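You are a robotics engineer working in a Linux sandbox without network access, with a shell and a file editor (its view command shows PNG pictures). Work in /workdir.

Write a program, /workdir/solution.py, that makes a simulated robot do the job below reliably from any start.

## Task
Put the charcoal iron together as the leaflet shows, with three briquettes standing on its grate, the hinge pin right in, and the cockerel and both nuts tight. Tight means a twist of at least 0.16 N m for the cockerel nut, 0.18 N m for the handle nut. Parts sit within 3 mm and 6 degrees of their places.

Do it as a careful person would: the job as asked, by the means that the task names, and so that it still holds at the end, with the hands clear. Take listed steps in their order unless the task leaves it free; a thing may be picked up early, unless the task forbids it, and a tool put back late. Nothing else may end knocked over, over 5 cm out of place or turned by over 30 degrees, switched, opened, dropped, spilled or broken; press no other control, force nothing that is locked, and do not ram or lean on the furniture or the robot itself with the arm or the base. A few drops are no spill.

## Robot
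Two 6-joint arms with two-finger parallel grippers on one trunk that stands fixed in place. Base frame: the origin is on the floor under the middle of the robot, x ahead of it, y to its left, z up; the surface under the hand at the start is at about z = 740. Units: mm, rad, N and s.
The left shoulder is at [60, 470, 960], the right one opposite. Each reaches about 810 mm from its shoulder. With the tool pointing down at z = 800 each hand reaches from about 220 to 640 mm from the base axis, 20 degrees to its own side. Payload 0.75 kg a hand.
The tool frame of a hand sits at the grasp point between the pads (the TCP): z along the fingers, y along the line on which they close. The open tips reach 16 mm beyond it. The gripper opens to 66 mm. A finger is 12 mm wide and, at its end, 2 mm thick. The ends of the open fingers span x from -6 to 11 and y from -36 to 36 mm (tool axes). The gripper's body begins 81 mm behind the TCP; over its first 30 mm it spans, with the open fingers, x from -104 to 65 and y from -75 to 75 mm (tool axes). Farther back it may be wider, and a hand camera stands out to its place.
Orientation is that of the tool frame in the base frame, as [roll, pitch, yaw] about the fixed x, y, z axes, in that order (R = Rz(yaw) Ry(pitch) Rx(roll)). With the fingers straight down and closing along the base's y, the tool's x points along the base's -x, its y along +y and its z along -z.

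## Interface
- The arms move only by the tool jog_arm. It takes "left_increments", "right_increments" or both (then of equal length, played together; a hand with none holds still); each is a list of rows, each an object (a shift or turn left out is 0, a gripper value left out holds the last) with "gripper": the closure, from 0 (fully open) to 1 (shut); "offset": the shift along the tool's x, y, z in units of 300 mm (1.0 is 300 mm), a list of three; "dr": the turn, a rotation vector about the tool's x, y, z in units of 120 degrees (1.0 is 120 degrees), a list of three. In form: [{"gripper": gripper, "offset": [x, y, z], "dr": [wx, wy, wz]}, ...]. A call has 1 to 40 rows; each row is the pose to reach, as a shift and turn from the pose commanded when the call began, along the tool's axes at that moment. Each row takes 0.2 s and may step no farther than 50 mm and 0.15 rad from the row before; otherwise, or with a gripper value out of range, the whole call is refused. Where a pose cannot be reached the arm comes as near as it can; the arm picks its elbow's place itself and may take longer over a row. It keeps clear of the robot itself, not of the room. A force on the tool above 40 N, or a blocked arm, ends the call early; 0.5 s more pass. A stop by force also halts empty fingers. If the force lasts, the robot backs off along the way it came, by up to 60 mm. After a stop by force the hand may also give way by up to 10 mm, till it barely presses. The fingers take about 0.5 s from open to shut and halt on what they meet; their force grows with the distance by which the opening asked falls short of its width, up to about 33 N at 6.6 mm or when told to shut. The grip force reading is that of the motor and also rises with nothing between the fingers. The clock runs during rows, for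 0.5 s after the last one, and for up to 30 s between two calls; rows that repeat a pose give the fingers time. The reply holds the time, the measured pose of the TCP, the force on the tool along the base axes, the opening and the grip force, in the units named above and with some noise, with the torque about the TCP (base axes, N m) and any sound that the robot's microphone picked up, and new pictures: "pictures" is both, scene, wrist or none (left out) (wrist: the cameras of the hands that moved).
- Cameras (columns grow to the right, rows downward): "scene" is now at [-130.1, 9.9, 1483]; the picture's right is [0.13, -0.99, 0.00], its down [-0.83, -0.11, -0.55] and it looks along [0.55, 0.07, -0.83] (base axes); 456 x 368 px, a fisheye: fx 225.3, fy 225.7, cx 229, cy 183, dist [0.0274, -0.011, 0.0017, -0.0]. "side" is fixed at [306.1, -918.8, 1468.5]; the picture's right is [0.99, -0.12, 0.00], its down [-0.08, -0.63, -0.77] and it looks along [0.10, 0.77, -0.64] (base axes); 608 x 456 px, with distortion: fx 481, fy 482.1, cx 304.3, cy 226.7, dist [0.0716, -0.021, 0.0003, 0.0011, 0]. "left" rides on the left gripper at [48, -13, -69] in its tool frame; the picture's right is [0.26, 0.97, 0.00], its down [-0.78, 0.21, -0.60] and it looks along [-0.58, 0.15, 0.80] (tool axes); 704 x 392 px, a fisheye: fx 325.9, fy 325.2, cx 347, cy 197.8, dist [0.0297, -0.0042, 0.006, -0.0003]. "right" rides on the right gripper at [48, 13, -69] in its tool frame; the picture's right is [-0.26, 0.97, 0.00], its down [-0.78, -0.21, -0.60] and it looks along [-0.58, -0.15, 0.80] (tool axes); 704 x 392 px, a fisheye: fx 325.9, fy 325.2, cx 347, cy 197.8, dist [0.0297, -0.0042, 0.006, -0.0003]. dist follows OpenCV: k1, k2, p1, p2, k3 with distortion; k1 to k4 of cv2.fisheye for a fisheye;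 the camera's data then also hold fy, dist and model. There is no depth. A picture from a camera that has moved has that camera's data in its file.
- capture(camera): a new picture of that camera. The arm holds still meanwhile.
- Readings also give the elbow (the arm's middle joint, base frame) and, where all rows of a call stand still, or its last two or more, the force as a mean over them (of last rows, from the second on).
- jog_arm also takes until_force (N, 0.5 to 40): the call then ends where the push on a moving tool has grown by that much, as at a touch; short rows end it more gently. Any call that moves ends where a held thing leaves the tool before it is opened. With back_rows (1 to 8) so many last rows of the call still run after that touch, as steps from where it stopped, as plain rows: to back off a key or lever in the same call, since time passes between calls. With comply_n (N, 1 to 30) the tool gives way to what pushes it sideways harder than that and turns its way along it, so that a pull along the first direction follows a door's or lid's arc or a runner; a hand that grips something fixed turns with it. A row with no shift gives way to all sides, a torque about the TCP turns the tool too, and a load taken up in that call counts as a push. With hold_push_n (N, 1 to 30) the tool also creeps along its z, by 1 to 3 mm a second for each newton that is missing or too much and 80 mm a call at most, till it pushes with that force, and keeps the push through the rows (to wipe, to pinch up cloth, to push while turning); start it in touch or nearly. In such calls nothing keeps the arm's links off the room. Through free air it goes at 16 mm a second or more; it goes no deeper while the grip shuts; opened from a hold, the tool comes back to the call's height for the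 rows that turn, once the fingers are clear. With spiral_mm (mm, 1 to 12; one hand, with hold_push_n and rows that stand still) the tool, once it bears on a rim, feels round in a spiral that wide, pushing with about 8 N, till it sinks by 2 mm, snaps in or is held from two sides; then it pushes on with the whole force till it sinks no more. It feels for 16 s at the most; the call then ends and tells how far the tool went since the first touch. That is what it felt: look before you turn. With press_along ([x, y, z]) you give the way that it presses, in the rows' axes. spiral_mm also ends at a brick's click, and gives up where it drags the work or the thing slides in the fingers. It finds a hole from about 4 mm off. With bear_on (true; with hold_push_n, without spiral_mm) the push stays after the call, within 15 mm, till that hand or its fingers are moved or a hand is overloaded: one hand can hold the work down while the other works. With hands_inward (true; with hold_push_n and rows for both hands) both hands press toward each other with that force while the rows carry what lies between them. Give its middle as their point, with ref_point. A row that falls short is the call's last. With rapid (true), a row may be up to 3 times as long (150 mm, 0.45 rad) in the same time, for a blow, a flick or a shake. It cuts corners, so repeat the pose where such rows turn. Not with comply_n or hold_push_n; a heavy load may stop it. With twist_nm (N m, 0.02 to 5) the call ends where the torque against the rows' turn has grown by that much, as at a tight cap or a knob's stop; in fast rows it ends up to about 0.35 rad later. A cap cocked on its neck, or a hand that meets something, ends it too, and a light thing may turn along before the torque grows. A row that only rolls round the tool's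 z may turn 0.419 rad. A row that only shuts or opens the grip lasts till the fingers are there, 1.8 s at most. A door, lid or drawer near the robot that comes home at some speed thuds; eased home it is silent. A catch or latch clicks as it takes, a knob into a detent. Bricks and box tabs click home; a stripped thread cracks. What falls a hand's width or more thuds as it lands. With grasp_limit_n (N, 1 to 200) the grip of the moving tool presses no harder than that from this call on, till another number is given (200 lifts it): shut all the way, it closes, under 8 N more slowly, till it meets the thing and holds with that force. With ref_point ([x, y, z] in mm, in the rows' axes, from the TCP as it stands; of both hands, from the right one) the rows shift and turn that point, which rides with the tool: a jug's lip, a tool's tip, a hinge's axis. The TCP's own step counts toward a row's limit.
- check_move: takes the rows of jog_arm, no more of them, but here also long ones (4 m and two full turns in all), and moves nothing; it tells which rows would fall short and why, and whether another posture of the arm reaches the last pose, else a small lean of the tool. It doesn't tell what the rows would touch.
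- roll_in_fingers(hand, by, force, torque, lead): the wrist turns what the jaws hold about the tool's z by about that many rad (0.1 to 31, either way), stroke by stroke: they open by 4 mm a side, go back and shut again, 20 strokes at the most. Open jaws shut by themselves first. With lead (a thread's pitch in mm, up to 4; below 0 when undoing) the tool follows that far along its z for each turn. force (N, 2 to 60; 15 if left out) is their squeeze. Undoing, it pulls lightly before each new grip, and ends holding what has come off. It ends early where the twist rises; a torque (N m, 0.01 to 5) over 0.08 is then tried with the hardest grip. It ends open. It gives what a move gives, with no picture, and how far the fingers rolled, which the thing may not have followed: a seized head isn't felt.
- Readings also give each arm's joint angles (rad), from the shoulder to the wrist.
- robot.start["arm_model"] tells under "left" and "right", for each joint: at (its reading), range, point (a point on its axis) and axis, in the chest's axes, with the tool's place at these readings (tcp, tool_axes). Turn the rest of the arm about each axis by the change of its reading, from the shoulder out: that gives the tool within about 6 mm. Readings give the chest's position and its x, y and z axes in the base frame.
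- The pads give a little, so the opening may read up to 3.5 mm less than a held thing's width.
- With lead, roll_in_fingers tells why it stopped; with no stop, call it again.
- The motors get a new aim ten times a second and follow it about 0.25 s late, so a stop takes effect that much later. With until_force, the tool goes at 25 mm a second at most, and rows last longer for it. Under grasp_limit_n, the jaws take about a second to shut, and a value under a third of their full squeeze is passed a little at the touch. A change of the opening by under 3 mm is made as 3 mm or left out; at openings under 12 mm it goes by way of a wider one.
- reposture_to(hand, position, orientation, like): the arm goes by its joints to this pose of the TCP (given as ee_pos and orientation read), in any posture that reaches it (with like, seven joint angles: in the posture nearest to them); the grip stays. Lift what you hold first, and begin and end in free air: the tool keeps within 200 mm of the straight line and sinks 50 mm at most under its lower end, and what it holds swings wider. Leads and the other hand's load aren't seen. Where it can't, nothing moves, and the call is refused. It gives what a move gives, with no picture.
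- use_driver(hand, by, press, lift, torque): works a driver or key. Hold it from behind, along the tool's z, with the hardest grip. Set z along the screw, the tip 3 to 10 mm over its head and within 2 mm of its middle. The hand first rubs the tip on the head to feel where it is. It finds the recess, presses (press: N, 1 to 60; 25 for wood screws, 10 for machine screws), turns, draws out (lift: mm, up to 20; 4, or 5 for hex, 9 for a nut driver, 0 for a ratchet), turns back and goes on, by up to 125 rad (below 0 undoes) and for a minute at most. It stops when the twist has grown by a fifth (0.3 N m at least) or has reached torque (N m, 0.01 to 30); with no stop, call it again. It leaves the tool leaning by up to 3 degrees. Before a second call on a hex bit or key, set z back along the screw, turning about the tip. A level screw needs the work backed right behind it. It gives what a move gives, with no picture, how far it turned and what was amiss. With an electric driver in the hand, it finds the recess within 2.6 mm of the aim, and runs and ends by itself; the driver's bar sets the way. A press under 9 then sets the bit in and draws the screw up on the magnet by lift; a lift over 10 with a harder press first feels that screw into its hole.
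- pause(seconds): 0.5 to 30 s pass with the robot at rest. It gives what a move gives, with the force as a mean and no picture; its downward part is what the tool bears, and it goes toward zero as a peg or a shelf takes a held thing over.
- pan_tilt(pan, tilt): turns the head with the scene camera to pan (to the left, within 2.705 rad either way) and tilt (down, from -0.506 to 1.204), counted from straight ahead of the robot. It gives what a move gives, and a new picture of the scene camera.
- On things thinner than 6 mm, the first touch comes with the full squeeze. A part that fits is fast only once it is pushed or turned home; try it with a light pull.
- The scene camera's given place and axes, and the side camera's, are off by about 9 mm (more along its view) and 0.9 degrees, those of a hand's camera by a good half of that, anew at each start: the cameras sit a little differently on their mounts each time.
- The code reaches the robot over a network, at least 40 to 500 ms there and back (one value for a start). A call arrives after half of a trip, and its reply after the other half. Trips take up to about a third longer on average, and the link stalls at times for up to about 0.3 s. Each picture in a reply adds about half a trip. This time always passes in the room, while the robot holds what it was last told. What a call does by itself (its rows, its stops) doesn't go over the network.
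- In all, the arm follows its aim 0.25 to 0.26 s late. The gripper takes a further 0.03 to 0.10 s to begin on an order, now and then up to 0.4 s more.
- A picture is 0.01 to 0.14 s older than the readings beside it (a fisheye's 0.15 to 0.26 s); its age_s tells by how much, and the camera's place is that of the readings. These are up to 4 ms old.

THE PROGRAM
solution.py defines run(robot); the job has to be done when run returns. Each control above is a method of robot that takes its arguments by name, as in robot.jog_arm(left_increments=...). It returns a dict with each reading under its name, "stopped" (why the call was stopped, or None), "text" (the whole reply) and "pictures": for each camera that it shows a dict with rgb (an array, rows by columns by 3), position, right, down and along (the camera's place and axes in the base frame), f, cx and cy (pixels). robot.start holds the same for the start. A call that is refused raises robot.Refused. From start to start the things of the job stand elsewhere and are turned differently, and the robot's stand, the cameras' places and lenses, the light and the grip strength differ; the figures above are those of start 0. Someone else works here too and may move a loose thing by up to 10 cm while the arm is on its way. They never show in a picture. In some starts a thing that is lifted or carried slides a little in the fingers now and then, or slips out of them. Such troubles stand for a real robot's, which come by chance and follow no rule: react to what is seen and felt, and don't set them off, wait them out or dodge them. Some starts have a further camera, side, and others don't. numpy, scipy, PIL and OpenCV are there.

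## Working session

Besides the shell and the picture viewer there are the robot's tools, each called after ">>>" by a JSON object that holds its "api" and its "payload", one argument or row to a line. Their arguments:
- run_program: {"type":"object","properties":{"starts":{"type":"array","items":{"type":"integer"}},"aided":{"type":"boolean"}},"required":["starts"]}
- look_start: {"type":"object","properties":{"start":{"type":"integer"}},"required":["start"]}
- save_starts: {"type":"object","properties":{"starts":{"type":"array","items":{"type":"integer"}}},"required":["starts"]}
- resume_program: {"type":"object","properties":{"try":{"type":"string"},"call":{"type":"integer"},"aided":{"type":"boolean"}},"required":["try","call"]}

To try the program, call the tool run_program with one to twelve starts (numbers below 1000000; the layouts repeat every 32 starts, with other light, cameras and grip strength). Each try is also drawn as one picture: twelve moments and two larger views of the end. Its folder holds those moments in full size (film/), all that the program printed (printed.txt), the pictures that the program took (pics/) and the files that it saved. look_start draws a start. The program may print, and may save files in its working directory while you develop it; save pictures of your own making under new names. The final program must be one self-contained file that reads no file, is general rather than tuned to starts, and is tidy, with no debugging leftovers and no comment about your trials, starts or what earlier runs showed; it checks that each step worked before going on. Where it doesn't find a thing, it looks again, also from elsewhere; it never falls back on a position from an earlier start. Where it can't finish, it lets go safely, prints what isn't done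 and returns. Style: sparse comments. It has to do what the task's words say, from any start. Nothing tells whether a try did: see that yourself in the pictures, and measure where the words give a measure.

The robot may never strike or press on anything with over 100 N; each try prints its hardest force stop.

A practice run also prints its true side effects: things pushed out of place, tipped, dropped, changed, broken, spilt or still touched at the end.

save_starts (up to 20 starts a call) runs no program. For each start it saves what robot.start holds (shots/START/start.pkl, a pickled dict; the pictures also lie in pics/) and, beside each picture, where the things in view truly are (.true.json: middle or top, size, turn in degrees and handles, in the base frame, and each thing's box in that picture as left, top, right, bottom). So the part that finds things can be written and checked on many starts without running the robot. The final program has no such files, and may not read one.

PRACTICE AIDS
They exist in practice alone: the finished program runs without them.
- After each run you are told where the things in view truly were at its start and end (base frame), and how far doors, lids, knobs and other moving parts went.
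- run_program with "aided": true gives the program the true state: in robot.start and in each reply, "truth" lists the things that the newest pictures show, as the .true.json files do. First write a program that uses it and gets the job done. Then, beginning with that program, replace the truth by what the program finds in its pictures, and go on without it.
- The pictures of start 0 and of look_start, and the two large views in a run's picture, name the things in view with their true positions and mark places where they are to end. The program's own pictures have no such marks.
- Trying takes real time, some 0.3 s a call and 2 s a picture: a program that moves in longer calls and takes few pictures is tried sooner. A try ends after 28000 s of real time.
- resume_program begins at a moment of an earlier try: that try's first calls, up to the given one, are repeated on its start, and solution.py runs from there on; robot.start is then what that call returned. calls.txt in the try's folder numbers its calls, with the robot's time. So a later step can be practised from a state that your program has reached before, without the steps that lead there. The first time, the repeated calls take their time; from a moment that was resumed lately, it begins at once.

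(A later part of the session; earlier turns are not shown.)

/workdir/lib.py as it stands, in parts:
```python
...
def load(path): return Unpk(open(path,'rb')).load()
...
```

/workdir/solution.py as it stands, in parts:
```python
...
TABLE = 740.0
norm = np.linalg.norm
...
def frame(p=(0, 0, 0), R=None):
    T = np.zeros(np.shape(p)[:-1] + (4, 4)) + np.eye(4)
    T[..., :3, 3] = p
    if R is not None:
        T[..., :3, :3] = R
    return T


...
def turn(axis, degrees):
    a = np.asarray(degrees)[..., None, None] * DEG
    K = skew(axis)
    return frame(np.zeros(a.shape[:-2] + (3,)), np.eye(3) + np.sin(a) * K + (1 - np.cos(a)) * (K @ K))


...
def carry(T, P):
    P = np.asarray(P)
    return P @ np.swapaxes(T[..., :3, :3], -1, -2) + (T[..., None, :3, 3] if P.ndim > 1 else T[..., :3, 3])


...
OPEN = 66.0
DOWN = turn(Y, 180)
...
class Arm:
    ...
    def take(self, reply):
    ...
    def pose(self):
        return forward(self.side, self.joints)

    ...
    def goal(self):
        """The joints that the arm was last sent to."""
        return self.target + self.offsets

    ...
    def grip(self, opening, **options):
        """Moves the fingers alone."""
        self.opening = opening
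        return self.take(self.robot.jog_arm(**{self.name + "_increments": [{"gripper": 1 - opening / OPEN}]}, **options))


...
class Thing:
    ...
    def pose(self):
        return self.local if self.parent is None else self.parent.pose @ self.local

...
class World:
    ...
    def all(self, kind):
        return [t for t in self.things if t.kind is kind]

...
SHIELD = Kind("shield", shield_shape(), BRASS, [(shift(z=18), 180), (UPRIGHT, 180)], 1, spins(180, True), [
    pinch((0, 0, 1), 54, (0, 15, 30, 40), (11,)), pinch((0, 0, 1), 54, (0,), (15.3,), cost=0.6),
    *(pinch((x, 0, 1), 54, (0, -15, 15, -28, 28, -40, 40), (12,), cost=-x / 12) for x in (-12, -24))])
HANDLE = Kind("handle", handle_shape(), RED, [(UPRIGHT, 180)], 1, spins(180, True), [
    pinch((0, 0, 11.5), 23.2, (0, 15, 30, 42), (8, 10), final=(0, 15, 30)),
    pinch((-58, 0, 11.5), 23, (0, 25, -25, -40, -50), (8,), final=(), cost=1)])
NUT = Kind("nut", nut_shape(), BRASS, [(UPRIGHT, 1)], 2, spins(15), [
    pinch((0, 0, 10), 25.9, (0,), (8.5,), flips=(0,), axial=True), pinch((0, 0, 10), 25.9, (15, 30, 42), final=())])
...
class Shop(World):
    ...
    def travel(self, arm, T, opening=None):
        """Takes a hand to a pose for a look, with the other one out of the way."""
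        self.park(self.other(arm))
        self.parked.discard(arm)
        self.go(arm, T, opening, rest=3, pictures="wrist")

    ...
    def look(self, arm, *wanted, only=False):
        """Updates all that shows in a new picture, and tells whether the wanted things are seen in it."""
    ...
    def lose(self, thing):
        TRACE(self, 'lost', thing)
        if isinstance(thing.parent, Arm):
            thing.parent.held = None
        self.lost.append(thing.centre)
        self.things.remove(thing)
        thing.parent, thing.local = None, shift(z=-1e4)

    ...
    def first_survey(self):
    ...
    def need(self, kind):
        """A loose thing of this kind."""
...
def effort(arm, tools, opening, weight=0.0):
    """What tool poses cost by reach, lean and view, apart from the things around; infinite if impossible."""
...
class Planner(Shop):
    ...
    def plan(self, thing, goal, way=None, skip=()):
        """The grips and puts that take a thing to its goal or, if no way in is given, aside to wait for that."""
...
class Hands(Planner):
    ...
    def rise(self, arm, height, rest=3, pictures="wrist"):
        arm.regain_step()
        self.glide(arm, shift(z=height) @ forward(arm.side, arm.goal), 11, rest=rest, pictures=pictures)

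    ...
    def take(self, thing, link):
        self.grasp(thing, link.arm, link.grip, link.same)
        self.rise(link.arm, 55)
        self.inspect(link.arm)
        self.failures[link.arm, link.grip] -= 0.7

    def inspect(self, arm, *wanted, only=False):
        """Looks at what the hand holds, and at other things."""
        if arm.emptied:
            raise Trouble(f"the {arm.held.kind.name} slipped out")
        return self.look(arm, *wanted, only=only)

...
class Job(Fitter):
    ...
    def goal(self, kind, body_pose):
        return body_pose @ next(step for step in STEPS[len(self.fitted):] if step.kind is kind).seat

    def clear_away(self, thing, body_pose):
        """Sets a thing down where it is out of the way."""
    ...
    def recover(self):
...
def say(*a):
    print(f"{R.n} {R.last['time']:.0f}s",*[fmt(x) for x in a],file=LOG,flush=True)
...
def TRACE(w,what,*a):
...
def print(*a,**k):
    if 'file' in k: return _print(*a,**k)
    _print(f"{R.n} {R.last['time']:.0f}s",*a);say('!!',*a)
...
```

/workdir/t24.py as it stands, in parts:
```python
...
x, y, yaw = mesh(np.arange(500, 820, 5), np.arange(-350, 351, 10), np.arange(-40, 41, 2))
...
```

```bash
cd /workdir && cat src/k_job.py
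```

```text
# The assembly

class Fitting:
    """A part on its way to its seat, turned by one of the turns that leave it the same."""

    def __init__(self, step, thing, same, body, lid):
        self.step, self.thing, self.same, self.arm = step, thing, same, thing.parent
        self.landmark = lid or body
        self.base = body if step.kind in (PIN, COCKEREL) else self.landmark
        self.origin = shift(z=-RIM * (self.base is lid))
        self.tight = self.slipped = False
        self.pushes, self.turned = 0, 0.0

    @property
    def hold(self):
        return inv(self.thing.local) if self.thing.parent is self.arm else self.thing.grip.T

    def place(self, out):
        return self.origin @ self.step.pose(out) @ self.same

    def aim(self, out):
        return self.base.pose @ self.place(out) @ self.hold

    def wind(self, roll):
        """Turns a nut about its stud so that the wrist holds it with this roll."""
        self.same = turn(Z, self.arm.side * self.arm.solve(self.aim(0))[0][5] / DEG - roll) @ self.same

    @property
    def tip(self):
        return inv(self.same @ self.hold) @ self.step.tip

    @property
    def way_out(self):
        return self.base.pose[:3, :3] @ self.step.way_out

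    @property
    def out(self):
        """How far the part is from its seat."""
        return ((self.thing.pose - self.base.pose @ self.place(0)) @ inv(self.same) @ self.step.tip)[:3, 3] @ self.way_out

    @property
    def astray(self):
        """How far the held part is to the side of where it was sent."""
        return norm(np.cross(self.arm.miss(self.tip), self.way_out))


class Fitter(Hands):
    def sight(self, fit, only=True):
        """Looks at the iron and at what the hand holds, and tells how well the iron shows, from 0 to 1."""
        seen = self.inspect(fit.arm, fit.landmark, only=only)
        if only and fit.base is not fit.landmark:
            self.match(self.last_view, fit.base)
        return seen and self.last_view.seen[fit.landmark].score * self.last_view.seen[fit.landmark].share

    def peek(self, fit):
        """Looks at the iron from two sides, past the fingers and what they hold."""
        arm, seen = fit.arm, False
        moves = np.transpose(mesh(np.arange(-140, 141, 70), np.arange(-140, 141, 70), [25, 70]))
        posts = frame(moves) @ fit.aim(fit.step.entry + 25)
        free = (arm.solve(posts, arm.weight)[1] > 0.05) & (self.room(arm, posts, arm.gap, arm.held) > 15)
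        worth = np.array([ok and self.visible(self.last_view, T, fit.landmark) for T, ok in zip(posts, free)])
        worth = worth / (1 + norm(moves, axis=1) / 300)
        for _ in range(2):
            best = worth.argmax()
            if worth[best] > 60:
                self.travel(arm, posts[best])
                seen |= self.sight(fit, False) > 0
            worth *= norm((moves - moves[best])[:, :2], axis=1) > 130
        return seen

    def watch(self, fit):
        """Has the other hand look from the side at the held part and the iron."""
        worker, arm = fit.arm, self.other(fit.arm)
        point = fit.thing.pose[:3] @ inv(fit.same) @ fit.step.tip[:, 3]
        own = point - (worker.pose @ worker.mount)[:3, 3]
        self.screens = [(hand_shape(round(worker.gap), worker.side, carry(inv(worker.pose), worker.elbow)), worker.pose)]
        try:
            def worth(T):
                apart = worker.side * (carry(T, -HAND * Z) - carry(worker.pose, -HAND * Z))[1] > 170
                across = norm(np.cross(unit(own), unit(point - (T @ arm.mount)[:3, 3])))
                if not apart or self.room(arm, T[None], OPEN)[0] < 35:
                    return 0
                return across ** 2 * np.sqrt(self.visible(view, T, fit.thing) * self.visible(view, T, fit.landmark))

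            arm.grip(OPEN)
            view = self.snap(arm)
            post = max(islice(self.outlooks(arm, point, 190, slant=60), 120), key=worth, default=None)
            if post is not None and worth(post) > 20:
                self.parked.discard(arm)
                self.go(arm, post, rest=3, pictures="wrist")
                worker.take(arm.reply)
                view = self.snap(arm)
                TRACE(self, 'watch', fit)
                if self.spot(view, fit.landmark):
                    self.unsettle(fit.thing, 0.7, 1)
                    self.spot(view, fit.thing)
                TRACE(self, 'look', view, [fit.landmark, fit.thing], True)
                TRACE(self, 'watch', fit)
                self.park(arm)
                worker.take(arm.reply)
        finally:
            self.screens = []

    def approach(self, fit):
        """Brings a held part to where it is about to mate."""
        arm, entry = fit.arm, fit.step.entry
        self.travel(arm, fit.aim(entry + 25))
        shown = self.sight(fit, False)
        hidden = shown < (0.25 if fit.landmark.kind is COVER or fit.step.kind is COVER else 0.11)
        if hidden:
            if not self.peek(fit) and not shown:
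                self.lose(fit.base.root)
                raise Trouble("the iron is not where it was")
            self.go(arm, fit.aim(entry + 25), rest=3)
        for out in (13, 6.5):
            arm.tune()
            self.glide(arm, fit.aim(entry + out), 8, rest=3, pictures="wrist" if out < 10 or not hidden else "none")
            if not hidden:
                self.sight(fit)
            elif out < 10:
                self.inspect(arm, only=True)
        arm.tune()
        if fit.thing.fumbles or fit.step.kind is PIN:
            self.watch(fit)
        self.line_up(fit, entry + 3)

    def line_up(self, fit, out):
        """Comes to rest short of the seat, and does so anew till the soft joints stand where they should."""
        arm = fit.arm
        for _ in range(4):
            self.glide(arm, fit.aim(out), 4)
            arm.tune()
            TRACE(self, 'approach', arm, arm.miss(fit.tip))
            if fit.astray < 1.1 and abs(fit.out - out) < 2:
                return
            self.glide(arm, fit.aim(out + 6), 4)
            arm.tune()

    def feel(self, fit, out, radius):
        """Circles under a light push, so that the part finds its way in."""
        a = np.linspace(0, 6 * np.pi, 22)[1:]
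        r = radius * np.interp(a, np.pi * np.array([0, 4, 5.4, 6]), [0.25, 1, 1, 0])
        u = unit(np.cross(fit.way_out, fit.base.pose[:3, 0]))
        circles = np.outer(r * np.cos(a), u) + np.outer(r * np.sin(a), np.cross(u, fit.way_out))
        moves = frame(circles)
        if fit.step.kind is COVER and out < 11:  # its tongue is between the lugs, so only its nose can go sideways
            swings = shift(0.6 * r * np.sin(a)) @ turn(Z, r * np.cos(a) / FRONT_STUD / DEG)
            moves = fit.base.pose @ swings @ inv(fit.base.pose)
        fit.arm.play(fit.arm.solve(moves @ fit.aim(out))[0], rest=2)
        self.require_free(fit.arm)

    def slide(self, fit, start, end):
        """Pushes a held part along its way, at first by a short step, and tells how far from its seat it has got."""
        step, arm = fit.step, fit.arm
        second = max(start - min(step.stride, 4), end)
        for out in [start, *np.linspace(second, end, int(np.ceil((second - end) / step.stride)) + 1)]:
            self.glide(arm, fit.aim(out), 4 if out >= second else 0.3 * step.stride + 1)
            TRACE(self, 'slide', arm, out, arm.miss(fit.tip), fit.out - out)
            for radius in (2, 3.5):
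                if fit.out > out + 3:
                    self.feel(fit, max(out, fit.out - 5), radius)
                    self.glide(arm, fit.aim(max(out, fit.out - 5)), 4)
                    TRACE(self, 'felt', arm, out, arm.miss(fit.tip), fit.out - out)
            if fit.astray > 5 and step.kind is not PIN:
                self.withdraw(fit, "went astray")
            if fit.out > out + 6 or (fit.out > out + 3.5 and out == second):
                break
        return fit.out

    def withdraw(self, fit, why):
        fit.thing.fumbles += 1
        self.glide(fit.arm, fit.aim(fit.step.entry + 15), 8)
        raise Trouble(f"the {fit.step.kind.name} {why}")

    def push_home(self, fit, start):
        arm, step = fit.arm, fit.step
        out, near = self.slide(fit, start, step.drop or 4), step.drop + (7 if step.kind is BRIQUETTE else 3.5)
        for again in (False, True):
            if out < 9 and not step.drop and (out > near or not again):
                if again:
                    self.feel(fit, out - 5, 3.5)
                out = self.bear(arm, fit.aim(0), fit.tip, fit.way_out, (1, 3.5, 6, 8.5)[:3 if step.kind is PIN else 4])
        if out > near:
            self.withdraw(fit, f"stuck {out:.0f} mm from its seat")
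        fit.slipped = arm.emptied
        self.let_go(arm, fit.thing.grip.release, fit.way_out)
        self.attach(fit)
        self.rise(arm, 22 + step.entry * step.way_out[2])

    def attach(self, fit):
        """From here on the part counts as lying in its seat, in the grip that it was last held in."""
        kind, T = fit.step.kind, fit.same @ fit.hold @ inv(fit.thing.grip.T)
        fit.same = turn(Z, heading(T[:, 0])) if kind in STROKES else min(kind.same, key=lambda S: norm((S - T)[:3, :3]))
        fit.arm.held = None
        play = ((0.4, 0.5, 0.1), (0.05, 0.05, 0.3)) if kind is COVER else ((1, 1, 0.3), (0.2, 0.2, 0.7))
        self.put(fit.thing, fit.base, fit.place(0), *play)

    def screw(self, fit, degrees, **options):
        """Turns a held nut clockwise about its own axis, wherever in the fingers that lies."""
        arm = fit.arm
        arm.regain_step()
        start = forward(arm.side, arm.goal)
        axis = frame((start @ fit.tip)[:3, 3])
        turns = turn(Z, -np.linspace(0, degrees, int(abs(degrees) / 6) + 2)[1:])
        arm.play(arm.solve(axis @ turns @ inv(axis) @ start)[0], rest=2, **options)
        fit.wind(arm.wrist)

    def start_thread(self, fit):
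        """Sets a nut on its stud, gives it a first turn, and tries with a light pull whether the thread has caught."""
        arm, entry = fit.arm, fit.step.entry
        for radius in (0, 2, 3.5):
            if radius:
                self.feel(fit, fit.out - 5, radius)
            self.bear(arm, fit.aim(entry - 4), fit.tip, Z, np.arange(0, entry, 2.5))
            if fit.out < entry - 2:
                break
        else:
            self.withdraw(fit, "did not go on its stud")
        self.screw(fit, 2 * WIND, twist_nm=TWIST)
        cocked, out, there = arm.halted, fit.out, arm.pose
        self.glide(arm, shift(z=4.5) @ there, 3)
        TRACE(self, 'pulled', arm, cocked, out, fit.out - out)
        if cocked or fit.out > out + 2.2:
            self.screw(fit, -WIND - arm.wrist)
            self.withdraw(fit, "did not catch on its thread")
        self.glide(arm, shift(z=-1) @ there, 3)

    def tighten(self, fit):
        """Turns a held nut stroke by stroke, at first briskly, till its twist has stopped the wrist twice running."""
        arm, thing = fit.arm, fit.thing
        (sweep, lift, opening), resisted, drift = STROKES[thing.kind], False, np.zeros(3)
        self.attach(fit)
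        for _ in range(int(360 / sweep * fit.step.entry)):
            arm.grip(opening)
            if arm.wrist > WIND - 50:
                if lift or not arm.in_step:
                    self.rise(arm, lift, rest=0, pictures="none")
                arm.roll(-min(sweep, arm.wrist + WIND), rest=0)
            fit.wind(arm.wrist)
            self.glide(arm, frame(drift) @ fit.aim(1.5), 10, rest=1)
            if arm.miss()[2] < -9:
                break
            self.close(arm, thing.kind, thing.grip)
            stroke = min(WIND - arm.wrist, sweep)
            fit.turned += stroke
            arm.roll(stroke, 21 if fit.turned < 3.6 * 360 and not resisted else 8, twist_nm=TWIST)
            TRACE(self, 'stroke', arm, arm.wrist, arm.miss(), str(arm.reply[arm.name + '_ft_torque']), arm.halted, drift)
            fit.wind(arm.wrist)
            thing.local, drift = fit.place(0), drift - 0.35 * arm.miss() * [1, 1, 0]
            before, resisted = resisted, "torque grew" in (arm.reply["stopped"] or "")
            fit.tight = before and resisted
            if fit.tight or (arm.halted and not resisted):
                break
        arm.grip(opening)
        self.rise(arm, 20 + lift)
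        self.unsettle(fit.base, 1.5, 1)

    def gauge(self, fit, limit):
        """How far from its seat a part is seen to be, from several sides if that seems too far; None if it is unseen."""
        arm, thing, views, out = fit.arm, fit.thing, [], None

        def suppose(guess):
            out, fit.same = guess
            self.put(thing, fit.base, frame(out * fit.step.way_out) @ fit.place(0), 1 + 2 * abs(fit.way_out),
                     (1.5, 1.5, 6 if thing.kind in STROKES else 1.5))
            seen = self.match(views[-1], thing, use=False)
            return seen.good * seen.score * seen.count / (seen.count + 30) - 0.04 * (out > 0)

        while len(views) < 3 and (out is None or out > limit):
            if views:
                posts = list(islice(self.outlooks(arm, thing.centre, 170, views, 40), 25))
                self.travel(arm, max(posts, key=lambda T: self.visible(views[-1], T, thing), default=arm.pose), OPEN)
            views.append(self.snap(arm))
            self.spot(views[-1], fit.landmark)
            turns = turn(Z, np.arange(0, 360 if thing.kind is COCKEREL and len(views) > 1 else 1, 15)) @ fit.same
            suppose(max(product(np.arange(0, fit.step.entry + 5, 6), turns), key=suppose))
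            seen = self.match(views[-1], thing)
            TRACE(self, 'look', views[-1], [thing], seen)
            TRACE(self, 'seated', thing, untwist(fit.origin @ inv(fit.place(0) @ inv(fit.step.seat @ fit.same)) @ thing.local @ inv(fit.place(0))) * [0, 0, 0, 1, 1, 1] + np.r_[((thing.local - fit.place(0)) @ inv(fit.same) @ fit.step.tip)[:3, 3], 0, 0, 0], seen)
            if seen.good and seen.score > 0.38:
                out = fit.out
        return out

    def confirm(self, fit):
        """Tells whether a part that was let go is home. If not, it is taken again and pushed or turned on."""
        step, thing = fit.step, fit.thing
        limit = 1.5 if step.kind is PIN else step.drop + 2.5
        out = self.gauge(fit, limit)
        if out is None:
            self.lose(thing)
            self.recover_lost()
            if fit.slipped or step.kind not in self.missing():
                raise Trouble(f"the {step.kind.name} has fallen off")
            fit.thing = self.add(step.kind, np.eye(4), 0, 0)
            fit.thing.grip, thing = thing.grip, fit.thing
            self.attach(fit)
        home = out is None or out < limit + 2.5 * fit.pushes
        if home and (fit.tight or step.kind not in STROKES):
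            self.attach(fit)
            self.match(self.last_view, thing)
            return True
        fit.pushes += 1
        self.grasp(thing, fit.arm, thing.grip, np.eye(4))
        if step.kind in STROKES:
            self.tighten(fit)
        else:
            self.push_home(fit, max(fit.out - 5, step.drop or 4))
        return False


class Job(Fitter):
    def __init__(self, robot):
        super().__init__(robot)
        self.surveyed, self.placed, self.bench = False, False, None
        self.fitted, self.pending, self.examined, self.awkward = [], None, [], []
        self.setbacks = Trouble, robot.Refused

    def body(self):
        body = self.need(BODY)
        for thing in self.fitted:
            if thing.parent not in self.things:
                thing.parent = body
        return body

    def goal(self, kind, body_pose):
        return body_pose @ next(step for step in STEPS[len(self.fitted):] if step.kind is kind).seat

    def clear_away(self, thing, body_pose):
        """Sets a thing down where it is out of the way."""
        for _ in range(6):
            chain = self.plan(thing, self.goal(thing.kind, body_pose))
            TRACE(self, 'plan', thing, chain)
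            if thing.parent:
                self.set_down(thing, chain[1].pose if chain else self.anywhere(thing))
                if not chain or len(chain) == 2 or thing not in self.things:
                    return
            elif chain:
                self.take(thing, chain[0])
            else:
                raise Trouble(f"the {thing.kind.name} cannot be moved aside")

    def place_body(self):
        """Takes one step toward having the body where both arms can work on it; true once it is there."""
        for arm in self.arms:
            if arm.held:
                self.clear_away(arm.held, self.body().pose)
        body = self.body()
        if self.bench is None:
            self.bench = self.bench_costs(STEPS[max(len(self.fitted), COVER_STEP + 1):])
            if not self.lidded():
                later = np.minimum(self.bench, 2 + minimum_filter(self.bench, (7, 19, 1), mode="nearest"))
                self.bench = later + self.bench_costs(STEPS[len(self.fitted):COVER_STEP + 1])
        moves = self.plan_drags(body.pose, self.bench + spoilt(self.awkward), {key for key, n in self.failures.items() if n > 1.2})
        TRACE(self, 'drags', body, moves)
        end = moves[-1].path[-1] if moves else body.pose
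        self.reserved = [carry(T, BODY.shape.corners * [1.1, 1.3, 1]) for move in moves for T in move.path]
        crowds = [[t for i, t in enumerate(self.loose_things()) if move.crowd >> i & 1] for move in moves]
        hemmed = self.hemmed_in(end) if self.lidded() else []
        self.reserved.append(carry(end, WIDE_BERTH if hemmed else ELBOW_ROOM))
        movable = next((t for crowd in [*crowds, hemmed] for t in crowd if self.plan(t, self.goal(t.kind, end))), None)
        if movable:
            self.clear_away(movable, end)
        elif moves and crowds[0]:
            self.stuck += crowds[0]
        elif hemmed and not moves and len(self.awkward) < 3:
            self.awkward.append(body.pose)
        else:
            self.stuck = []
            for move in moves[:1]:
                self.drag(body, move)
            return not moves
        return False

    def make_way(self, step, thing):
        """Does something about a part that no way leads from to its seat."""
        body = self.body()
        goal = body.pose @ step.seat
        others = [t for t in self.loose_things() if t is not thing]
        for link in self.plan(thing, goal, body.pose @ step.way @ inv(goal), others) or ():
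            for other in others:
                if link.gaps[other] < 1.5:
                    self.reserved.append(carry(other.pose, other.shape.corners))
                    return self.clear_away(other, body.pose)
        if thing in self.examined and thing.kind in (SHIELD, HANDLE) and not self.within_reach(thing):
            return self.rake(thing)
        if thing in self.examined and step.number <= SHIELD_STEP:
            self.awkward.append(body.pose)
            self.placed, self.bench = False, None
        self.examined.append(thing)
        self.margin = -1
        self.examine(thing)
        raise Trouble(f"no way was found to bring the {step.kind.name} to its seat")

    def advance(self, step):
        """Takes one step toward having a part in its seat."""
        thing, body = self.need(step.kind), self.body()
        goal = body.pose @ step.seat
        way = body.pose @ step.way @ inv(goal)
        chain = self.plan(thing, goal, way)
        TRACE(self, 'plan', thing, chain)
        if chain is None and thing.parent:
            self.clear_away(thing, body.pose)
        elif chain is None:
            self.make_way(step, thing)
        elif thing.parent is None:
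            self.take(thing, chain[0])
        elif len(chain) > 2:
            self.set_down(thing, chain[1].pose)
        else:
            self.fit(Fitting(step, thing, chain[1].same, body, self.lidded()))

    def fit(self, fit):
        if fit.step.kind in STROKES:
            fit.wind(-WIND)
            self.approach(fit)
            self.start_thread(fit)
            self.pending = fit
            self.tighten(fit)
        else:
            self.approach(fit)
            self.pending = fit
            self.push_home(fit, fit.step.entry - 5)

    def act(self):
        """Does the next thing that there is to do."""
        if not self.surveyed:
            self.first_survey()
            self.surveyed = True
        elif self.pending:
            if self.confirm(self.pending):
                self.fitted.append(self.pending.thing)
                self.pending, self.margin = None, MARGIN
                if self.fitted[-1].kind is COVER:
                    self.placed, self.bench = False, None
        elif not self.placed:
            self.placed = self.place_body()
        else:
            self.advance(STEPS[len(self.fitted)])

    def recover(self):
        for body in self.all(BODY):
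            self.unsettle(body, 2, 1.5)
        for arm in self.arms:
            if arm.emptied:
                self.lose(arm.held)
                arm.grip(20)
        if self.pending and self.pending.thing.parent is not self.pending.base:
            self.pending = None

    def work(self):
        """Tells whether all steps were done; each gets a limited number of actions and second tries."""
        actions, troubles = Counter(), Counter()
        while (done := len(self.fitted)) < len(STEPS) and actions[done] < 45 and troubles[done] < 8:
            TRACE(self, 'step')
            actions[done] += 1
            try:
                self.act()
            except self.setbacks as trouble:
                print("Trying again:", trouble)
                troubles[done] += 1
                self.recover()
        return done == len(STEPS)

    def retire(self):
        """Puts down whatever is still held, and takes the hands away."""
        for arm in self.arms:
            for _ in range(3):
                with suppress(*self.setbacks):
                    self.recover()
                    if arm.held:
                        self.clear_away(arm.held, self.body().pose)
                    self.park(arm)


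def run(robot):
    job = Job(robot)
    finished = job.work()
    job.retire()
    if finished:
        print("The iron is put together.")
    else:
        print("Not done:", ", ".join(step.kind.name for step in STEPS[len(job.fitted):]))
```

```bash
cd /workdir && cat devtail.py mk.sh sv.py; cat dry.py | head -120
```

```text
# ---- dev only
import pickle,os,time,glob,json,traceback
cv2.setNumThreads(1)
np.set_printoptions(linewidth=200,suppress=True,precision=1)
class Recorder:
    def __init__(s,robot,n=0):
        s.robot=robot;s.start=robot.start;s.Refused=robot.Refused;s.n=n;s.log=[];s.keep('start',{},robot.start)
    def keep(s,name,kw,r):
        s.last=r;r=dict(r);r['pictures']={k:{a:b for a,b in p.items() if a!='rgb'} for k,p in r.get('pictures',{}).items()}
        s.log.append(dict(n=s.n,name=name,kw=kw,reply=r))
    def __getattr__(s,name):
        def f(**kw):
            s.n+=1;r=getattr(s.robot,name)(**kw);s.keep(name,kw,r);return r
        return f
    def save(s): pickle.dump(s.log,open('log.pkl','wb'))
KINDS=[k for f in FAMILIES for k in f]+[STAND,LEAFLET]
GRIPID={id(g):(k.name,i) for k in KINDS for i,g in enumerate(k.grips)}
class Pk(pickle.Pickler):
    def persistent_id(s,o):
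        if isinstance(o,Kind): return 'K',o.name
        if isinstance(o,Step): return 'T',STEPS.index(o)
        if isinstance(o,type) and issubclass(o,Exception): return 'N',''
        if isinstance(o,Shape): return next(('S',k.name) for k in KINDS if k.shape is o)
        if isinstance(o,(View,Recorder)): return 'N',''
        if isinstance(o,Grip) and id(o) in GRIPID: return 'G',GRIPID[id(o)]
        if isinstance(o,type) and o.__name__ in('Job','Arm','Thing','Grip','Fitting'): return 'C',o.__name__
class Unpk(pickle.Unpickler):
    def persistent_load(s,p):
        K={k.name:k for k in KINDS}
        return STEPS[p[1]] if p[0]=='T' else K[p[1]] if p[0]=='K' else K[p[1]].shape if p[0]=='S' else K[p[1][0]].grips[min(p[1][1],len(K[p[1][0]].grips)-1)] if p[0]=='G' else globals()[p[1]] if p[0]=='C' else None
def draw(w,v,z=1.,g=.7):
    im=cv2.resize((255*(v.rgb/255.)**g).astype(np.uint8)[...,::-1],None,fx=z,fy=z,interpolation=cv2.INTER_CUBIC);b=inv(w.camera(v))
    for t in w.things:
        if t.kind in FIXED or norm(carry(b,t.centre))>330: continue
        T=b@t.pose;e=(v.whole if t.parent is v.arm else v).edges_of(t.shape,T,[(o.shape,b@o.pose) for o in w.things if o is not t],pitch=5);uv=v.project(carry(T,e.P))
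        for (x,y),r in zip((uv+.5)*z-.5,e.rim): cv2.circle(im,(int(x*16),int(y*16)),10,((0,0,255) if r else (0,255,0)) if t in v.seen else (255,0,0),-1,16,4)
    return im[::-1,::-1].copy()
def fmt(a):
    if isinstance(a,Arm): return f"{a.name[0]} gap{a.gap:.1f} F{a.force.round()}"
    if isinstance(a,Thing): return a.kind.name+str(a.centre.round())
    if isinstance(a,Grip): return f"w{a.width}"
    if isinstance(a,(float,np.floating)): return f"{a:.1f}"
    return str(a)
def say(*a):
    print(f"{R.n} {R.last['time']:.0f}s",*[fmt(x) for x in a],file=LOG,flush=True)
def ckname(r): return f"{r['time']:.0f}_{r['left_ee_pos'][0]:.0f}_{r['right_ee_pos'][0]:.0f}"
class Stop(Exception): pass
def TRACE(w,what,*a):
    if what=='step':
        for arm in w.arms: arm.reply=dict(arm.reply,pictures={})
        w.call=R.n;w.sig=np.r_[R.last['time'],R.last['left_ee_pos'],R.last['right_ee_pos']]
        os.makedirs('ck',exist_ok=True);Pk(open(f'ck/{R.n}.pkl','wb')).dump(w);np.save(f'ck/{R.n}.npy',w.sig)
        say('== CK',len(w.fitted),f'cpu{time.process_time():.0f}')
        if len(w.fitted)>=STOP_AT: raise Stop
        if STOP_HELD and len(w.fitted)>=STOP_AT-1 and any(a.held and a.held.grip.final for a in w.arms): raise Stop
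    elif what=='look':
        v,wanted,seen=a;os.makedirs('dbg',exist_ok=True)
        cv2.imwrite(f'dbg/{R.n:04d}.jpg',draw(w,v,1.5),[cv2.IMWRITE_JPEG_QUALITY,88])
        ts=list(wanted)+[t for t in [v.arm.held] if t and t not in wanted]
        say('look',v.arm.name[0],*[f"{t.kind.name}:{v.seen[t].score:.2f}/{v.seen[t].share:.2f}{v.seen[t].error[:3]}{v.seen[t].error[3:]/DEG}" if t in v.seen else t.kind.name+':-' for t in ts])
    elif what=='watch':
        f=a[0];d=inv(f.base.pose@f.place(f.step.entry+6.5)@inv(f.same)@f.step.tip)@f.thing.pose@inv(f.same)@f.step.tip;d=untwist(d);say('watch',d[:3],d[3:]/DEG)
    elif what=='identify': say('identify missing',[k.name for k in w.missing()])
    elif what=='plan': say('plan',a[0],' '.join(f"{l.arm.name[0]}{angle((l.pose@l.grip.T)[:3,2],-Z):.0f}@{carry(l.pose,a[0].shape.centre)[:2].round()}" for l in a[1]) if a[1] else 'NONE')
    elif what=='drags':
        at=lambda T:f"{carry(T,FOOTING)[:2].round()}{heading(T[:,0]):.0f}"
        say('drags',at(a[0].pose),*[f"{d.arm.name[0]}{d.grip.T[:2,3].round()}n{len(d.path)}->{at(d.path[-1])}c{int(d.crowd).bit_count()}" for d in a[1]])
    elif what=='dragged':
        at=lambda T:f"{carry(T,FOOTING)[:2].round()}{heading(T[:,0]):.0f}"
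        say('dragged',at(a[0].pose),'hand',at(a[2]),'plan',at(a[1].path[-1]))
    elif what=='drag': say(what,a[0],a[0].miss(),untwist(inv(forward(a[0].side,a[0].goal))@a[0].pose)[3:]/DEG,a[0].reply['stopped'])
    elif what=='seated': say(what,a[0],a[1][:3],a[1][3:]/DEG,f'score{a[2].score:.2f} n{a[2].count:.0f} share{a[2].share:.2f}')
    else: say(what,*a)
_print=print
def print(*a,**k):
    if 'file' in k: return _print(*a,**k)
    _print(f"{R.n} {R.last['time']:.0f}s",*a);say('!!',*a)
def run(robot):
    global R,LOG
    LOG=open('trace.txt','w');R=Recorder(robot);job=None
    if robot.start['time']>5:
        r=robot.start;sig=np.r_[r['time'],r['left_ee_pos'],r['right_ee_pos']]
        fs=sorted(glob.glob('/workdir/runs/*/ck/*.npy'),key=os.path.getmtime)[::-1]
        f=min(fs,key=lambda f:norm((np.load(f)-sig)*([.02]+[1]*6)).round(1));_print('resume',f[14:],norm(np.load(f)-sig).round(1))
        job=Unpk(open(f[:-3]+'pkl','rb')).load();R.n=job.call;job.setbacks=Trouble,robot.Refused;job.screens=[];[(t.__dict__.setdefault('fumbles',0),t.__dict__.setdefault('pads',t.grip and inv(t.local)@t.grip.pads)) for t in job.things]
        for a in job.arms: a.robot=R;a.take(dict(r,pictures={}));a.drag=DRAG.copy() if '016_' in f else a.drag;a.sag=a.sag*('016_' not in f)
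    try:
        job=job or Job(R);done=job.work();job.retire();_print('FINISHED' if done else 'GAVE UP')
    except Stop: pass
    except Exception: say(traceback.format_exc());_print(traceback.format_exc()[-400:])
    finally: R.save();_print('fitted',len(job.fitted),'calls',R.n,'t',R.last['time'],'cpu',round(time.process_time()))
#!/bin/bash
cd /workdir; cat src/*.py devtail.py > solution.py; echo "STOP_AT,STOP_HELD=${1:-99},${2:-0}" >> solution.py; python3 -c "
exec(open('solution.py').read())" && echo built
# replay of the first survey: python3 sv.py RUN [debug]
exec(open('/workdir/lib.py').read())
def replay(run,n=14):
    L=load_log(run);w=Job(SimpleNamespace(start=L[0]['reply'],Refused=Trouble));V=[]
    for l in L[1:]:
        for k in l['reply']['pictures']:
            if k in('left','right') and len(V)<n:
                a=w.arms[k=='right'];a.take(with_rgb(l));V.append(w.snap(a))
    return w,V
if __name__=='__main__':
    DEBUG=len(sys.argv)>2
    for run in sorted(glob.glob('/workdir/runs/'+sys.argv[1])):
        run=os.path.basename(run);t0=time.time();w,V=replay(run)
        for family in FAMILIES[:2]: w.discover(family,V)
        w.map_room(V);w.identify(V);w.identify(V,2)
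        print(run,report(w,int(run.split('start')[1])),f'{time.time()-t0:.0f}s',[(*t.pose[:2,3].round().tolist(),round(heading(t.pose[:,0]))) for t in w.all(LEAFLET)],flush=True)
    if DEBUG: pack([draw(w,v,.67) for v in V[:8]])
# dry run of the planning with perfect sensing: python3 dry.py layouts [seed]
exec(open('/workdir/lib.py').read())
rng=np.random.default_rng(int(sys.argv[2]) if len(sys.argv)>2 else 0)
def elbow(side,T):
    a=inverse(side,T)[0]/DEG;return carry(frame(shoulder(side))@turn(Z,side*a[0])@turn(Y,a[1]),[59.55,0,300])
class Fake:
    class Refused(Exception): pass
    def __init__(s,start): s.start=start;s.T={h:rpose(start,h) for h in('left','right')};s.gap={'left':66,'right':66};s.t=0;s.n=0;s.pics=0
    def reply(s):
        r=dict(stopped=None,text='',pictures={},time=s.t);s.n+=1
        for h,T in s.T.items(): r.update({h+'_ee_pos':T[:3,3],h+'_orientation':Rotation.from_matrix(T[:3,:3]).as_euler('xyz'),h+'_finger_gap':s.gap[h],h+'_wrist_force':[0,0,0],h+'_elbow':elbow(1 if h=='right' else -1,T),h+'_ft_torque':[0,0,0]})
        return r
    def jog_arm(s,pictures='none',**k):
        h='left' if 'left_increments' in k else 'right';rows=k[h+'_increments'];assert len(rows)<=40
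        M=twist(np.array([np.r_[np.array(r.get('offset',[0,0,0]))*300,np.array(r.get('dr',[0,0,0]))*120*DEG] for r in rows]))
        d=untwist(inv(np.concatenate([[np.eye(4)],M[:-1]]))@M)
        roll=abs(d[:,:5]).max()<1e-6
        if norm(d[:,:3],axis=1).max()>50 or norm(d[:,3:],axis=1).max()>(.419 if roll else .15): raise s.Refused('row too long')
        T=s.T[h]@M;sl=inverse(1 if h=='right' else -1,T)[1]
        if sl.min()<-.03 and s.n>3: print('   LIMIT',h,sl.min().round(2),STEPS[len(w.fitted)].kind.name)
        s.T[h]=T[-1];s.t+=.2*len(rows)+.8;s.pics+=pictures!='none'
        if 'gripper' in rows[-1]: s.gap[h]=66*(1-rows[-1]['gripper'])
        return s.reply()
    def reposture_to(s,hand,position,orientation,like):
        s.T[hand]=frame(position,Rotation.from_euler('xyz',orientation).as_matrix());return s.reply()
Arm.lags=lambda s,q:(0*np.asarray(q),0*np.asarray(q))
Arm.tune=lambda s:None
class Quit(Exception): pass
class Dry(Job):
    def recover(s):
        super().recover();s.nt=getattr(s,'nt',0)+1
        if s.nt>2: raise Quit
    def first_survey(s): s.come_in()
    def look(s,arm,*a,**k): return True
    def sight(s,fit,only=True): return 1
    def close(s,arm,kind,grip): arm.grip(0);arm.gap=arm.robot.gap[arm.name]=grip.width
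    def bear(s,arm,aim,*a): s.glide(arm,aim,4);return 0
    def start_thread(s,fit): s.glide(fit.arm,fit.aim(4));s.screw(fit,2*WIND)
    def tighten(s,fit): s.attach(fit);fit.tight=True;fit.arm.grip(30);s.rise(fit.arm,40)
    def gauge(s,*a): return 0
    def match(s,*a,**k): pass
    def snap(s,arm):
        v=copy.copy(VIEWS[arm.name]);v.arm=arm;return v
    def spot(s,view,t):
        if t.parent in s.arms: CNT['watch']+=1;T=view.arm.pose;WL.append((t.kind.name[:3],round(s.visible(view,T,t)),round(s.room(view.arm,T[None],OPEN)[0])))
        return True
    def lose(s,t): assert t.parent is None;LOG.append('lost')
    def rake(s,t):
        a=s.arms[1];super().rake(t);LOG.append('RAKE');i=unit((shoulder(1)-t.centre)*[1,1,0]);d=wrap(2*(heading(i)-heading(t.pose[:,0])))/2
        t.local=frame(t.centre+20*i)@turn(Z,np.sign(d)*min(abs(d),35))@frame(-t.centre)@t.local
    def drag(s,body,move):
        super().drag(body,move);body.local=body.local@frame(FOOTING)@shift(*rng.normal(0,4,2))@turn(Z,rng.normal(0,3))@frame(-FOOTING)
        if s.lidded() is None: pass
def TRACE(w,what,*a):
    if what=='plan': LOG.append(f"{a[0].kind.name[:5]}:"+(' '.join(f"{l.arm.name[0]}{angle((l.pose@l.grip.T)[:3,2],-Z):.0f}" for l in a[1]) if a[1] else 'NONE'))
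    if what=='dragged': LOG.append('D%d,%d,%d'%(*carry(a[0].pose,FOOTING)[:2],heading(a[0].pose[:,0])));CNT['drag']+=1
    if what=='bear': pass
_sd=Hands.set_down
def sd(s,thing,link): CNT['put '+thing.kind.name]+=1;_sd(s,thing,link)
Hands.set_down=sd
def build(st):
    start=pickle.load(open(f'/workdir/shots/{st}/start.pkl','rb'));w=Dry(Fake(start));w.gone=WL;WL.clear()
    for a in w.arms: VIEWS[a.name]=w.open_view(a)
    K={v:k for k in KINDS for n,v in TN.items() if k.name==n};K.update({'parts board':BOARD,'shield rest':STAND})
    tr={}
    for f in glob.glob(f'/workdir/shots/{st}/pics/*.true.json'):
        j=json.load(open(f));j=j if isinstance(j,list) else j.get('things',j)
    for x in TR[st]:
        k=K.get(x['name'])
        if k is None: continue
        c=np.array(x['centre']);yaw=x['yaw'];lying=x['tilt']>45
        if k is PIN:
            R=turn(Z,yaw+90)@turn(Y,90);w.add(BOARD,shift(*c[:2],TABLE)@turn(Z,yaw+90)@shift(-41,70),0,0)
        elif k is SHUTTER: R=turn(Z,yaw+180)
        elif k is COCKEREL: R=turn(Z,yaw+177)@turn(X,rng.choice([-1,1])*x['tilt'])
        elif lying: R=turn(Z,yaw)@turn(X,90)
        else: R=turn(Z,yaw+30*(k is BRIQUETTE))
        if k is SHIELD: w.add(STAND,shift(*c[:2],TABLE)@turn(Z,yaw),0,0)
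        P=carry(R,k.shape.corners);mid=(P.min(0)+P.max(0))/2 if k is COCKEREL and lying else carry(R,k.shape.centre)
        T=frame(np.r_[c[:2]-mid[:2],(x['foot_top_z'][0] if k is not COCKEREL else 740+8*(c[2]>755 and lying) if lying else x['foot_top_z'][0])-P[:,2].min()])@R
        w.add(k,T,0,0)
    for k in [k for f in FAMILIES for k in f]:
        while len(w.all(k))<k.count:
            free=[t for t in w.all(BOARD)];pass
            t=w.add(k,shift(500,-400,TABLE),0,0);sp=w.spots(t)[0];t.local=sp[rng.choice(np.flatnonzero((sp[:,1,3]<-400)&(sp[:,0,3]>450)))]
    P=np.concatenate([carry(t.pose,t.shape.corners) for t in w.things]);front=min(P[:,0].min()-10,290);left=min(max(P[:,1].max()+15,545,w.all(COVER)[0].centre[1]+300),755);w.arms[0].low=LOW if left>630 else STOOPED;right=min(left-1285,P[:,1].min()-15)
    x,y,_=GRID.transpose(2,0,1);w.inland=np.uint8(np.clip(np.min([x-front,y-right,left-y],0),0,255));w.bounds=np.array([(0,right-20,TABLE),(900,left+20,2000)])
    far=max(carry(t.pose,t.shape.corners)[:,0].max() for t in w.things if abs(t.centre[1])<230)
    w.add(LEAFLET,shift(max(far+25,690),0,TABLE),0,0)
    return w
_p=print
def print(*a,**k):
    if a[0]=='Trying again:': LOG.append('!!'+str(a[1]))
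    else: _p(*a,**k)
VIEWS={};WL=[];FRONT={};PINYAW=SHYAW=0
if __name__=='__main__':
  for st in map(int,sys.argv[1].split(',')):
    LOG=[];CNT=Counter();t0=time.time();w=build(st)
    r=w.arms[0].robot
    try: ok=w.work()
    except Quit: ok=False
    if not ok:
        w.setbacks=None
        for a in w.arms: a.robot=None
        w.pending=None;w.failures=Counter();dump(w,f'dw/{st}.pkl')
    print(st,'OK' if ok else f'FAIL at {len(w.fitted)}',f'sim{r.t:.0f} calls{r.n} cpu{time.time()-t0:.0f}',dict(CNT),w.gone or '',flush=True)
    if not ok or len(sys.argv)>3: print('   ',' | '.join(LOG))
```

```bash
cd /workdir && export OMP_NUM_THREADS=1 && cat lib.py | head -60; ./mk.sh 99 0; (python3 sv.py '028_start100'; python3 sv.py '030_start158'; python3 sv.py '029_start140' ) > sv3.txt 2>&1 & 
cd /workdir; export OMP_NUM_THREADS=1; python3 dry.py 6,20,12 2 v 2>&1 | cut -c1-260; wait; cut -c1-400 sv3.txt
```

```text
import pickle,json,glob,time,os,sys
from plot import plot,grid
for f in sorted(glob.glob('/workdir/src/*.py')): exec(compile(open(f).read(),f,'exec'))
def TRACE(*a): pass
np.set_printoptions(linewidth=200,suppress=True,precision=2)
TR=pickle.load(open('/workdir/truth0.pkl','rb'))
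def gam(im,g=.6): return (255*(im/255.)**g).astype(np.uint8)
def pack(ims,path='/workdir/v/a.png',W=1900):
    rows=[[]];w=0
    for i in ims:
        if w+i.shape[1]>W and rows[-1]: rows.append([]);w=0
        rows[-1].append(i);w+=i.shape[1]
    R=[np.hstack([cv2.copyMakeBorder(i,0,max(j.shape[0] for j in r)-i.shape[0],0,0,0) for i in r]) for r in rows]
    W=max(r.shape[1] for r in R)
    cv2.imwrite(path,np.vstack([cv2.copyMakeBorder(r,0,0,0,W-r.shape[1],0) for r in R]))
def rpose(r,h): return frame(r[h+'_ee_pos'],Rotation.from_euler('xyz',r[h+'_orientation']).as_matrix())
TN={'body':'charcoal iron body','lid':'iron lid','grate':'fire grate','briquette':'charcoal briquette','shutter':'air shutter','hinge pin':'hinge pin','cockerel':'cockerel nut','short sleeve':'short sleeve','long sleeve':'long sleeve','shield':'heat shield','handle':'wooden handle','nut':'handle nut'}
def draw(w,v,z=1.,things=None,g=.7):
    im=cv2.resize(gam(v.rgb,g)[...,::-1],None,fx=z,fy=z,interpolation=cv2.INTER_CUBIC);b=inv(w.camera(v))
    im=(im*(.6+.4/255*cv2.resize(v.free,im.shape[1::-1]))[...,None]).astype(np.uint8)
    for t in things or w.things:
        T=b@t.pose;e=(v.whole if t.parent is v.arm else v).edges_of(t.shape,T,[(o.shape,b@o.pose) for o in w.things if o is not t],pitch=3);uv=v.project(carry(T,e.P))
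        for (x,y),r in zip((uv+.5)*z-.5,e.rim): cv2.circle(im,(int(x*16),int(y*16)),10,((0,0,255) if r else (0,255,0)) if t in v.seen else (255,0,0),-1,16,4)
    return im[::-1,::-1].copy()
def report(w,st):
    out=[];A=[];B=[]
    near=lambda t:min((np.array(x['centre']) for x in TR[st%32] if x['name']==TN.get(t.kind.name)),key=lambda c:norm(c-t.centre))
    ts=[t for t in w.things if t.kind.name in TN]
    D=np.array([t.centre-near(t) for t in ts]);C=np.array([np.r_[t.centre[:2]-[450,0],300] for t in ts])/300;ok=norm(D,axis=1)<18
    M=np.linalg.lstsq(C[ok],D[ok],rcond=None)[0];R=D-C@M
    for k in [k for f in FAMILIES for k in f]:
        if len(w.all(k))<k.count: out.append(f'MISSING {k.name}')
        for t in w.all(k):
            if t in ts:
                d=R[ts.index(t)]
                out.append(f"{k.name[:3]}{100*getattr(t,'rating',0):.0f}"+(f' {np.round(d,0)}' if norm(d)>2.5 and not(k is NUT and norm(d)>30) else ''))
    return ' '.join(out)+f' off {M[2].round()}'
def load_log(run):
    L=pickle.load(open(f'/workdir/runs/{run}/log.pkl','rb'))
    fs={k:sorted(glob.glob(f'/workdir/runs/{run}/pics/*_{k}.png')) for k in('left','right','scene','side')}
    for l in L:
        for k,p in l['reply']['pictures'].items(): p['file']=fs[k].pop(0) if fs[k] else None
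    return L
def with_rgb(l):
    r=dict(l['reply']);r['pictures']={k:dict(p,rgb=cv2.imread(p['file'])[...,::-1].copy()) for k,p in r['pictures'].items()};return r
def survey_log(run,n=14):
    L=load_log(run);w=Planner(SimpleNamespace(start=L[0]['reply']));V=[]
    for l in L[1:]:
        for k in l['reply']['pictures']:
            if k in('left','right') and len(V)<n:
                a=w.arms[k=='right'];a.take(with_rgb(l));V.append(w.open_view(a))
    return w,V

class Pk(pickle.Pickler):
    def persistent_id(s,o):
        if isinstance(o,Kind): return 'K',o.name
        if isinstance(o,Shape):
            return next(('S',k.name) for k in KINDS if k.shape is o)
        if isinstance(o,View) or type(o).__name__=='Recorder': return 'N',''
        if isinstance(o,Grip) and id(o) in GRIPID: return 'G',GRIPID[id(o)]
built
6 OK sim1354 calls571 cpu56 {'put lid': 1, 'put handle': 1, 'drag': 4, 'put briquette': 2, 'put long sleeve': 2, 'watch': 1, 'put cockerel': 2, 'put nut': 1} [('hin', 200, 45)]
    lid:l0 l0 | lid:l0 l0 | handl:l15 l15 | handl:l15 l15 | D459,134,158 | D398,127,79 | shutt:r35 r55 | shutt:r35 r55 | grate:l0 l0 | grate:l0 l0 | briqu:l15 l15 | briqu:l15 l15 | briqu:l30 l30 l0 l0 | briqu:l30 l30 l0 l0 | briqu:l0 l0 | briqu:l0 l0 | briqu:l
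20 OK sim1552 calls637 cpu53 {'put handle': 1, 'drag': 4, 'put shutter': 1, 'put briquette': 1, 'put short sleeve': 2, 'watch': 1, 'put cockerel': 2, 'put long sleeve': 3, 'put nut': 2} [('hin', 160, 38)]
    handl:l15 l15 | handl:l15 l15 | D446,79,22 | D406,115,68 | D416,116,78 | shutt:r0 r0 r35 r55 | shutt:r0 r0 r35 r55 | shutt:r35 r55 | shutt:r35 r55 | grate:l0 l0 | grate:l0 l0 | briqu:l0 l0 | briqu:l0 l0 | briqu:l0 l0 | briqu:l0 l0 | briqu:l30 l30 l0 l0 | b
12 OK sim1450 calls612 cpu62 {'put short sleeve': 2, 'drag': 6, 'put briquette': 3, 'put handle': 1, 'put long sleeve': 2, 'watch': 1, 'put cockerel': 2} [('hin', 200, 45)]
    short:r15 r15 | short:r15 r15 | D469,101,84 | D425,127,79 | D411,134,85 | shutt:r35 r55 | shutt:r35 r55 | grate:l0 l0 | grate:l0 l0 | briqu:l30 l30 l0 l0 | briqu:l30 l30 l0 l0 | briqu:l0 l0 | briqu:l0 l0 | briqu:l15 l15 l0 l0 | briqu:l15 l15 l0 l0 | briqu:
028_start100 bod65 lid74 gra56 shi76 bri82 bri80 bri78 han73 hin46 coc65 shu74 nut74 nut73 sho75 sho80 lon73 lon58 off [-1.  4. -0.] 34s [(695.0, -60.0, 2)]
030_start158 bod59 lid77 gra51 shi80 bri75 bri76 bri73 han67 hin50 coc63 shu73 nut76 nut76 sho69 sho63 lon75 lon76 off [-7.  2. -0.] 40s [(665.0, 20.0, 0)]
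029_start140 bod70 lid77 gra61 shi73 bri78 bri81 bri75 han69 hin47 coc64 shu72 nut76 nut71 sho76 sho74 lon75 lon74 off [ 0. -2. -0.] 21s [(715.0, -40.0, 2)]
```

```bash
cd /workdir && cp -r src src_v8 && cat > scen.py <<'E'

# ---- practice scenario: drop parts, then recover them
def truth_of(name):
    try:
        t=R.last.get('truth') or []
        return [(np.round(x.get('centre',x.get('middle',x.get('top')))).tolist(),round(x.get('tilt',-1)),round(x.get('yaw',x.get('turn',0)))) for x in t if x['name']==name]
    except Exception as e: return repr(e)+str(R.last.get('truth'))[:200]
def drop(w,kind,height,lean,roll,name):
    body=w.body();t=w.need(kind);chain=w.plan(t,w.goal(kind,body.pose))
    if not chain: say('no chain',kind.name);return
    w.take(t,chain[0]);arm=t.parent
    spots,fees=w.spots(t);c=carry(spots,t.shape.centre)
    room=np.min([norm((c-o.centre)[:,:2],axis=1)-.6*o.shape.radius for o in w.things if o is not t],0)
    good=np.minimum(room,90)-norm(c[:,:2]-[420,-arm.side*250],axis=1)/8
    p=c[good.argmax()]
    best=None
    for yaw in range(0,360,30):
        T=frame(np.r_[p[:2],TABLE+height])@turn(Z,yaw)@turn(X,roll)@turn(Y,lean)@DOWN
        e=effort(arm,T[None],30)[0]
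        if best is None or e<best[0]: best=e,T
    w.travel(arm,best[1]);w.inspect(arm);arm.grip(OPEN);w.lose(t);w.rise(arm,50);w.look(arm)
    say('DROPPED',name,p,truth_of(name))
    for _ in range(3):
        try:
            t=w.need(kind)
            t=min(w.all(kind),key=lambda t:norm(t.centre-p))
            say('FOUND',t,t.pose[2,:3],truth_of(name))
            w.clear_away(t,body.pose)
            say('RIGHTED',t,t.pose[2,:3],truth_of(name));break
        except Trouble as e:
            print('Trying again:',e);w.recover()
def scenario(w):
    w.first_survey();w.surveyed=True;TRACE(w,'step')
    k=int(abs(R.start['left_ee_pos'][0])*10)%4
    for args in ((NUT,70+15*k,35+3*k,0,'handle nut'),(SHIELD,35,0,0,'heat shield'),(HANDLE,60+10*k,0,30,'wooden handle'),(NUT,130-15*k,45,20,'handle nut')):
        try: drop(w,*args)
        except Trouble as e: print('Scenario:',e);w.recover()
        TRACE(w,'step')
    raise Stop
Job.work=scenario
E
./mk.sh 99 0; cat scen.py >> solution.py; python3 -c "exec(open('solution.py').read())"; python3 - <<'E'
import json,glob
f=glob.glob('/workdir/shots/0/pics/*scene.true.json')[0];j=json.load(open(f));print(type(j), (j if isinstance(j,list) else j.get('things'))[:2])
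E
```

```text
built
<class 'dict'> [{'name': 'charcoal iron body', 'centre': [509.0, -21.0, 787.0], 'size': [242.0, 108.0, 95.0], 'yaw': -89.0, 'tilt': 0, 'foot_top_z': [740.0, 835.0], 'box': [228, 133, 287, 167]}, {'name': 'air shutter', 'centre': [730.0, -362.0, 746.0], 'size': [12.0, 42.0, 46.0], 'yaw': -52.0, 'tilt': 90, 'foot_top_z': [740.0, 752.0], 'box': [319, 127, 330, 136]}]
```

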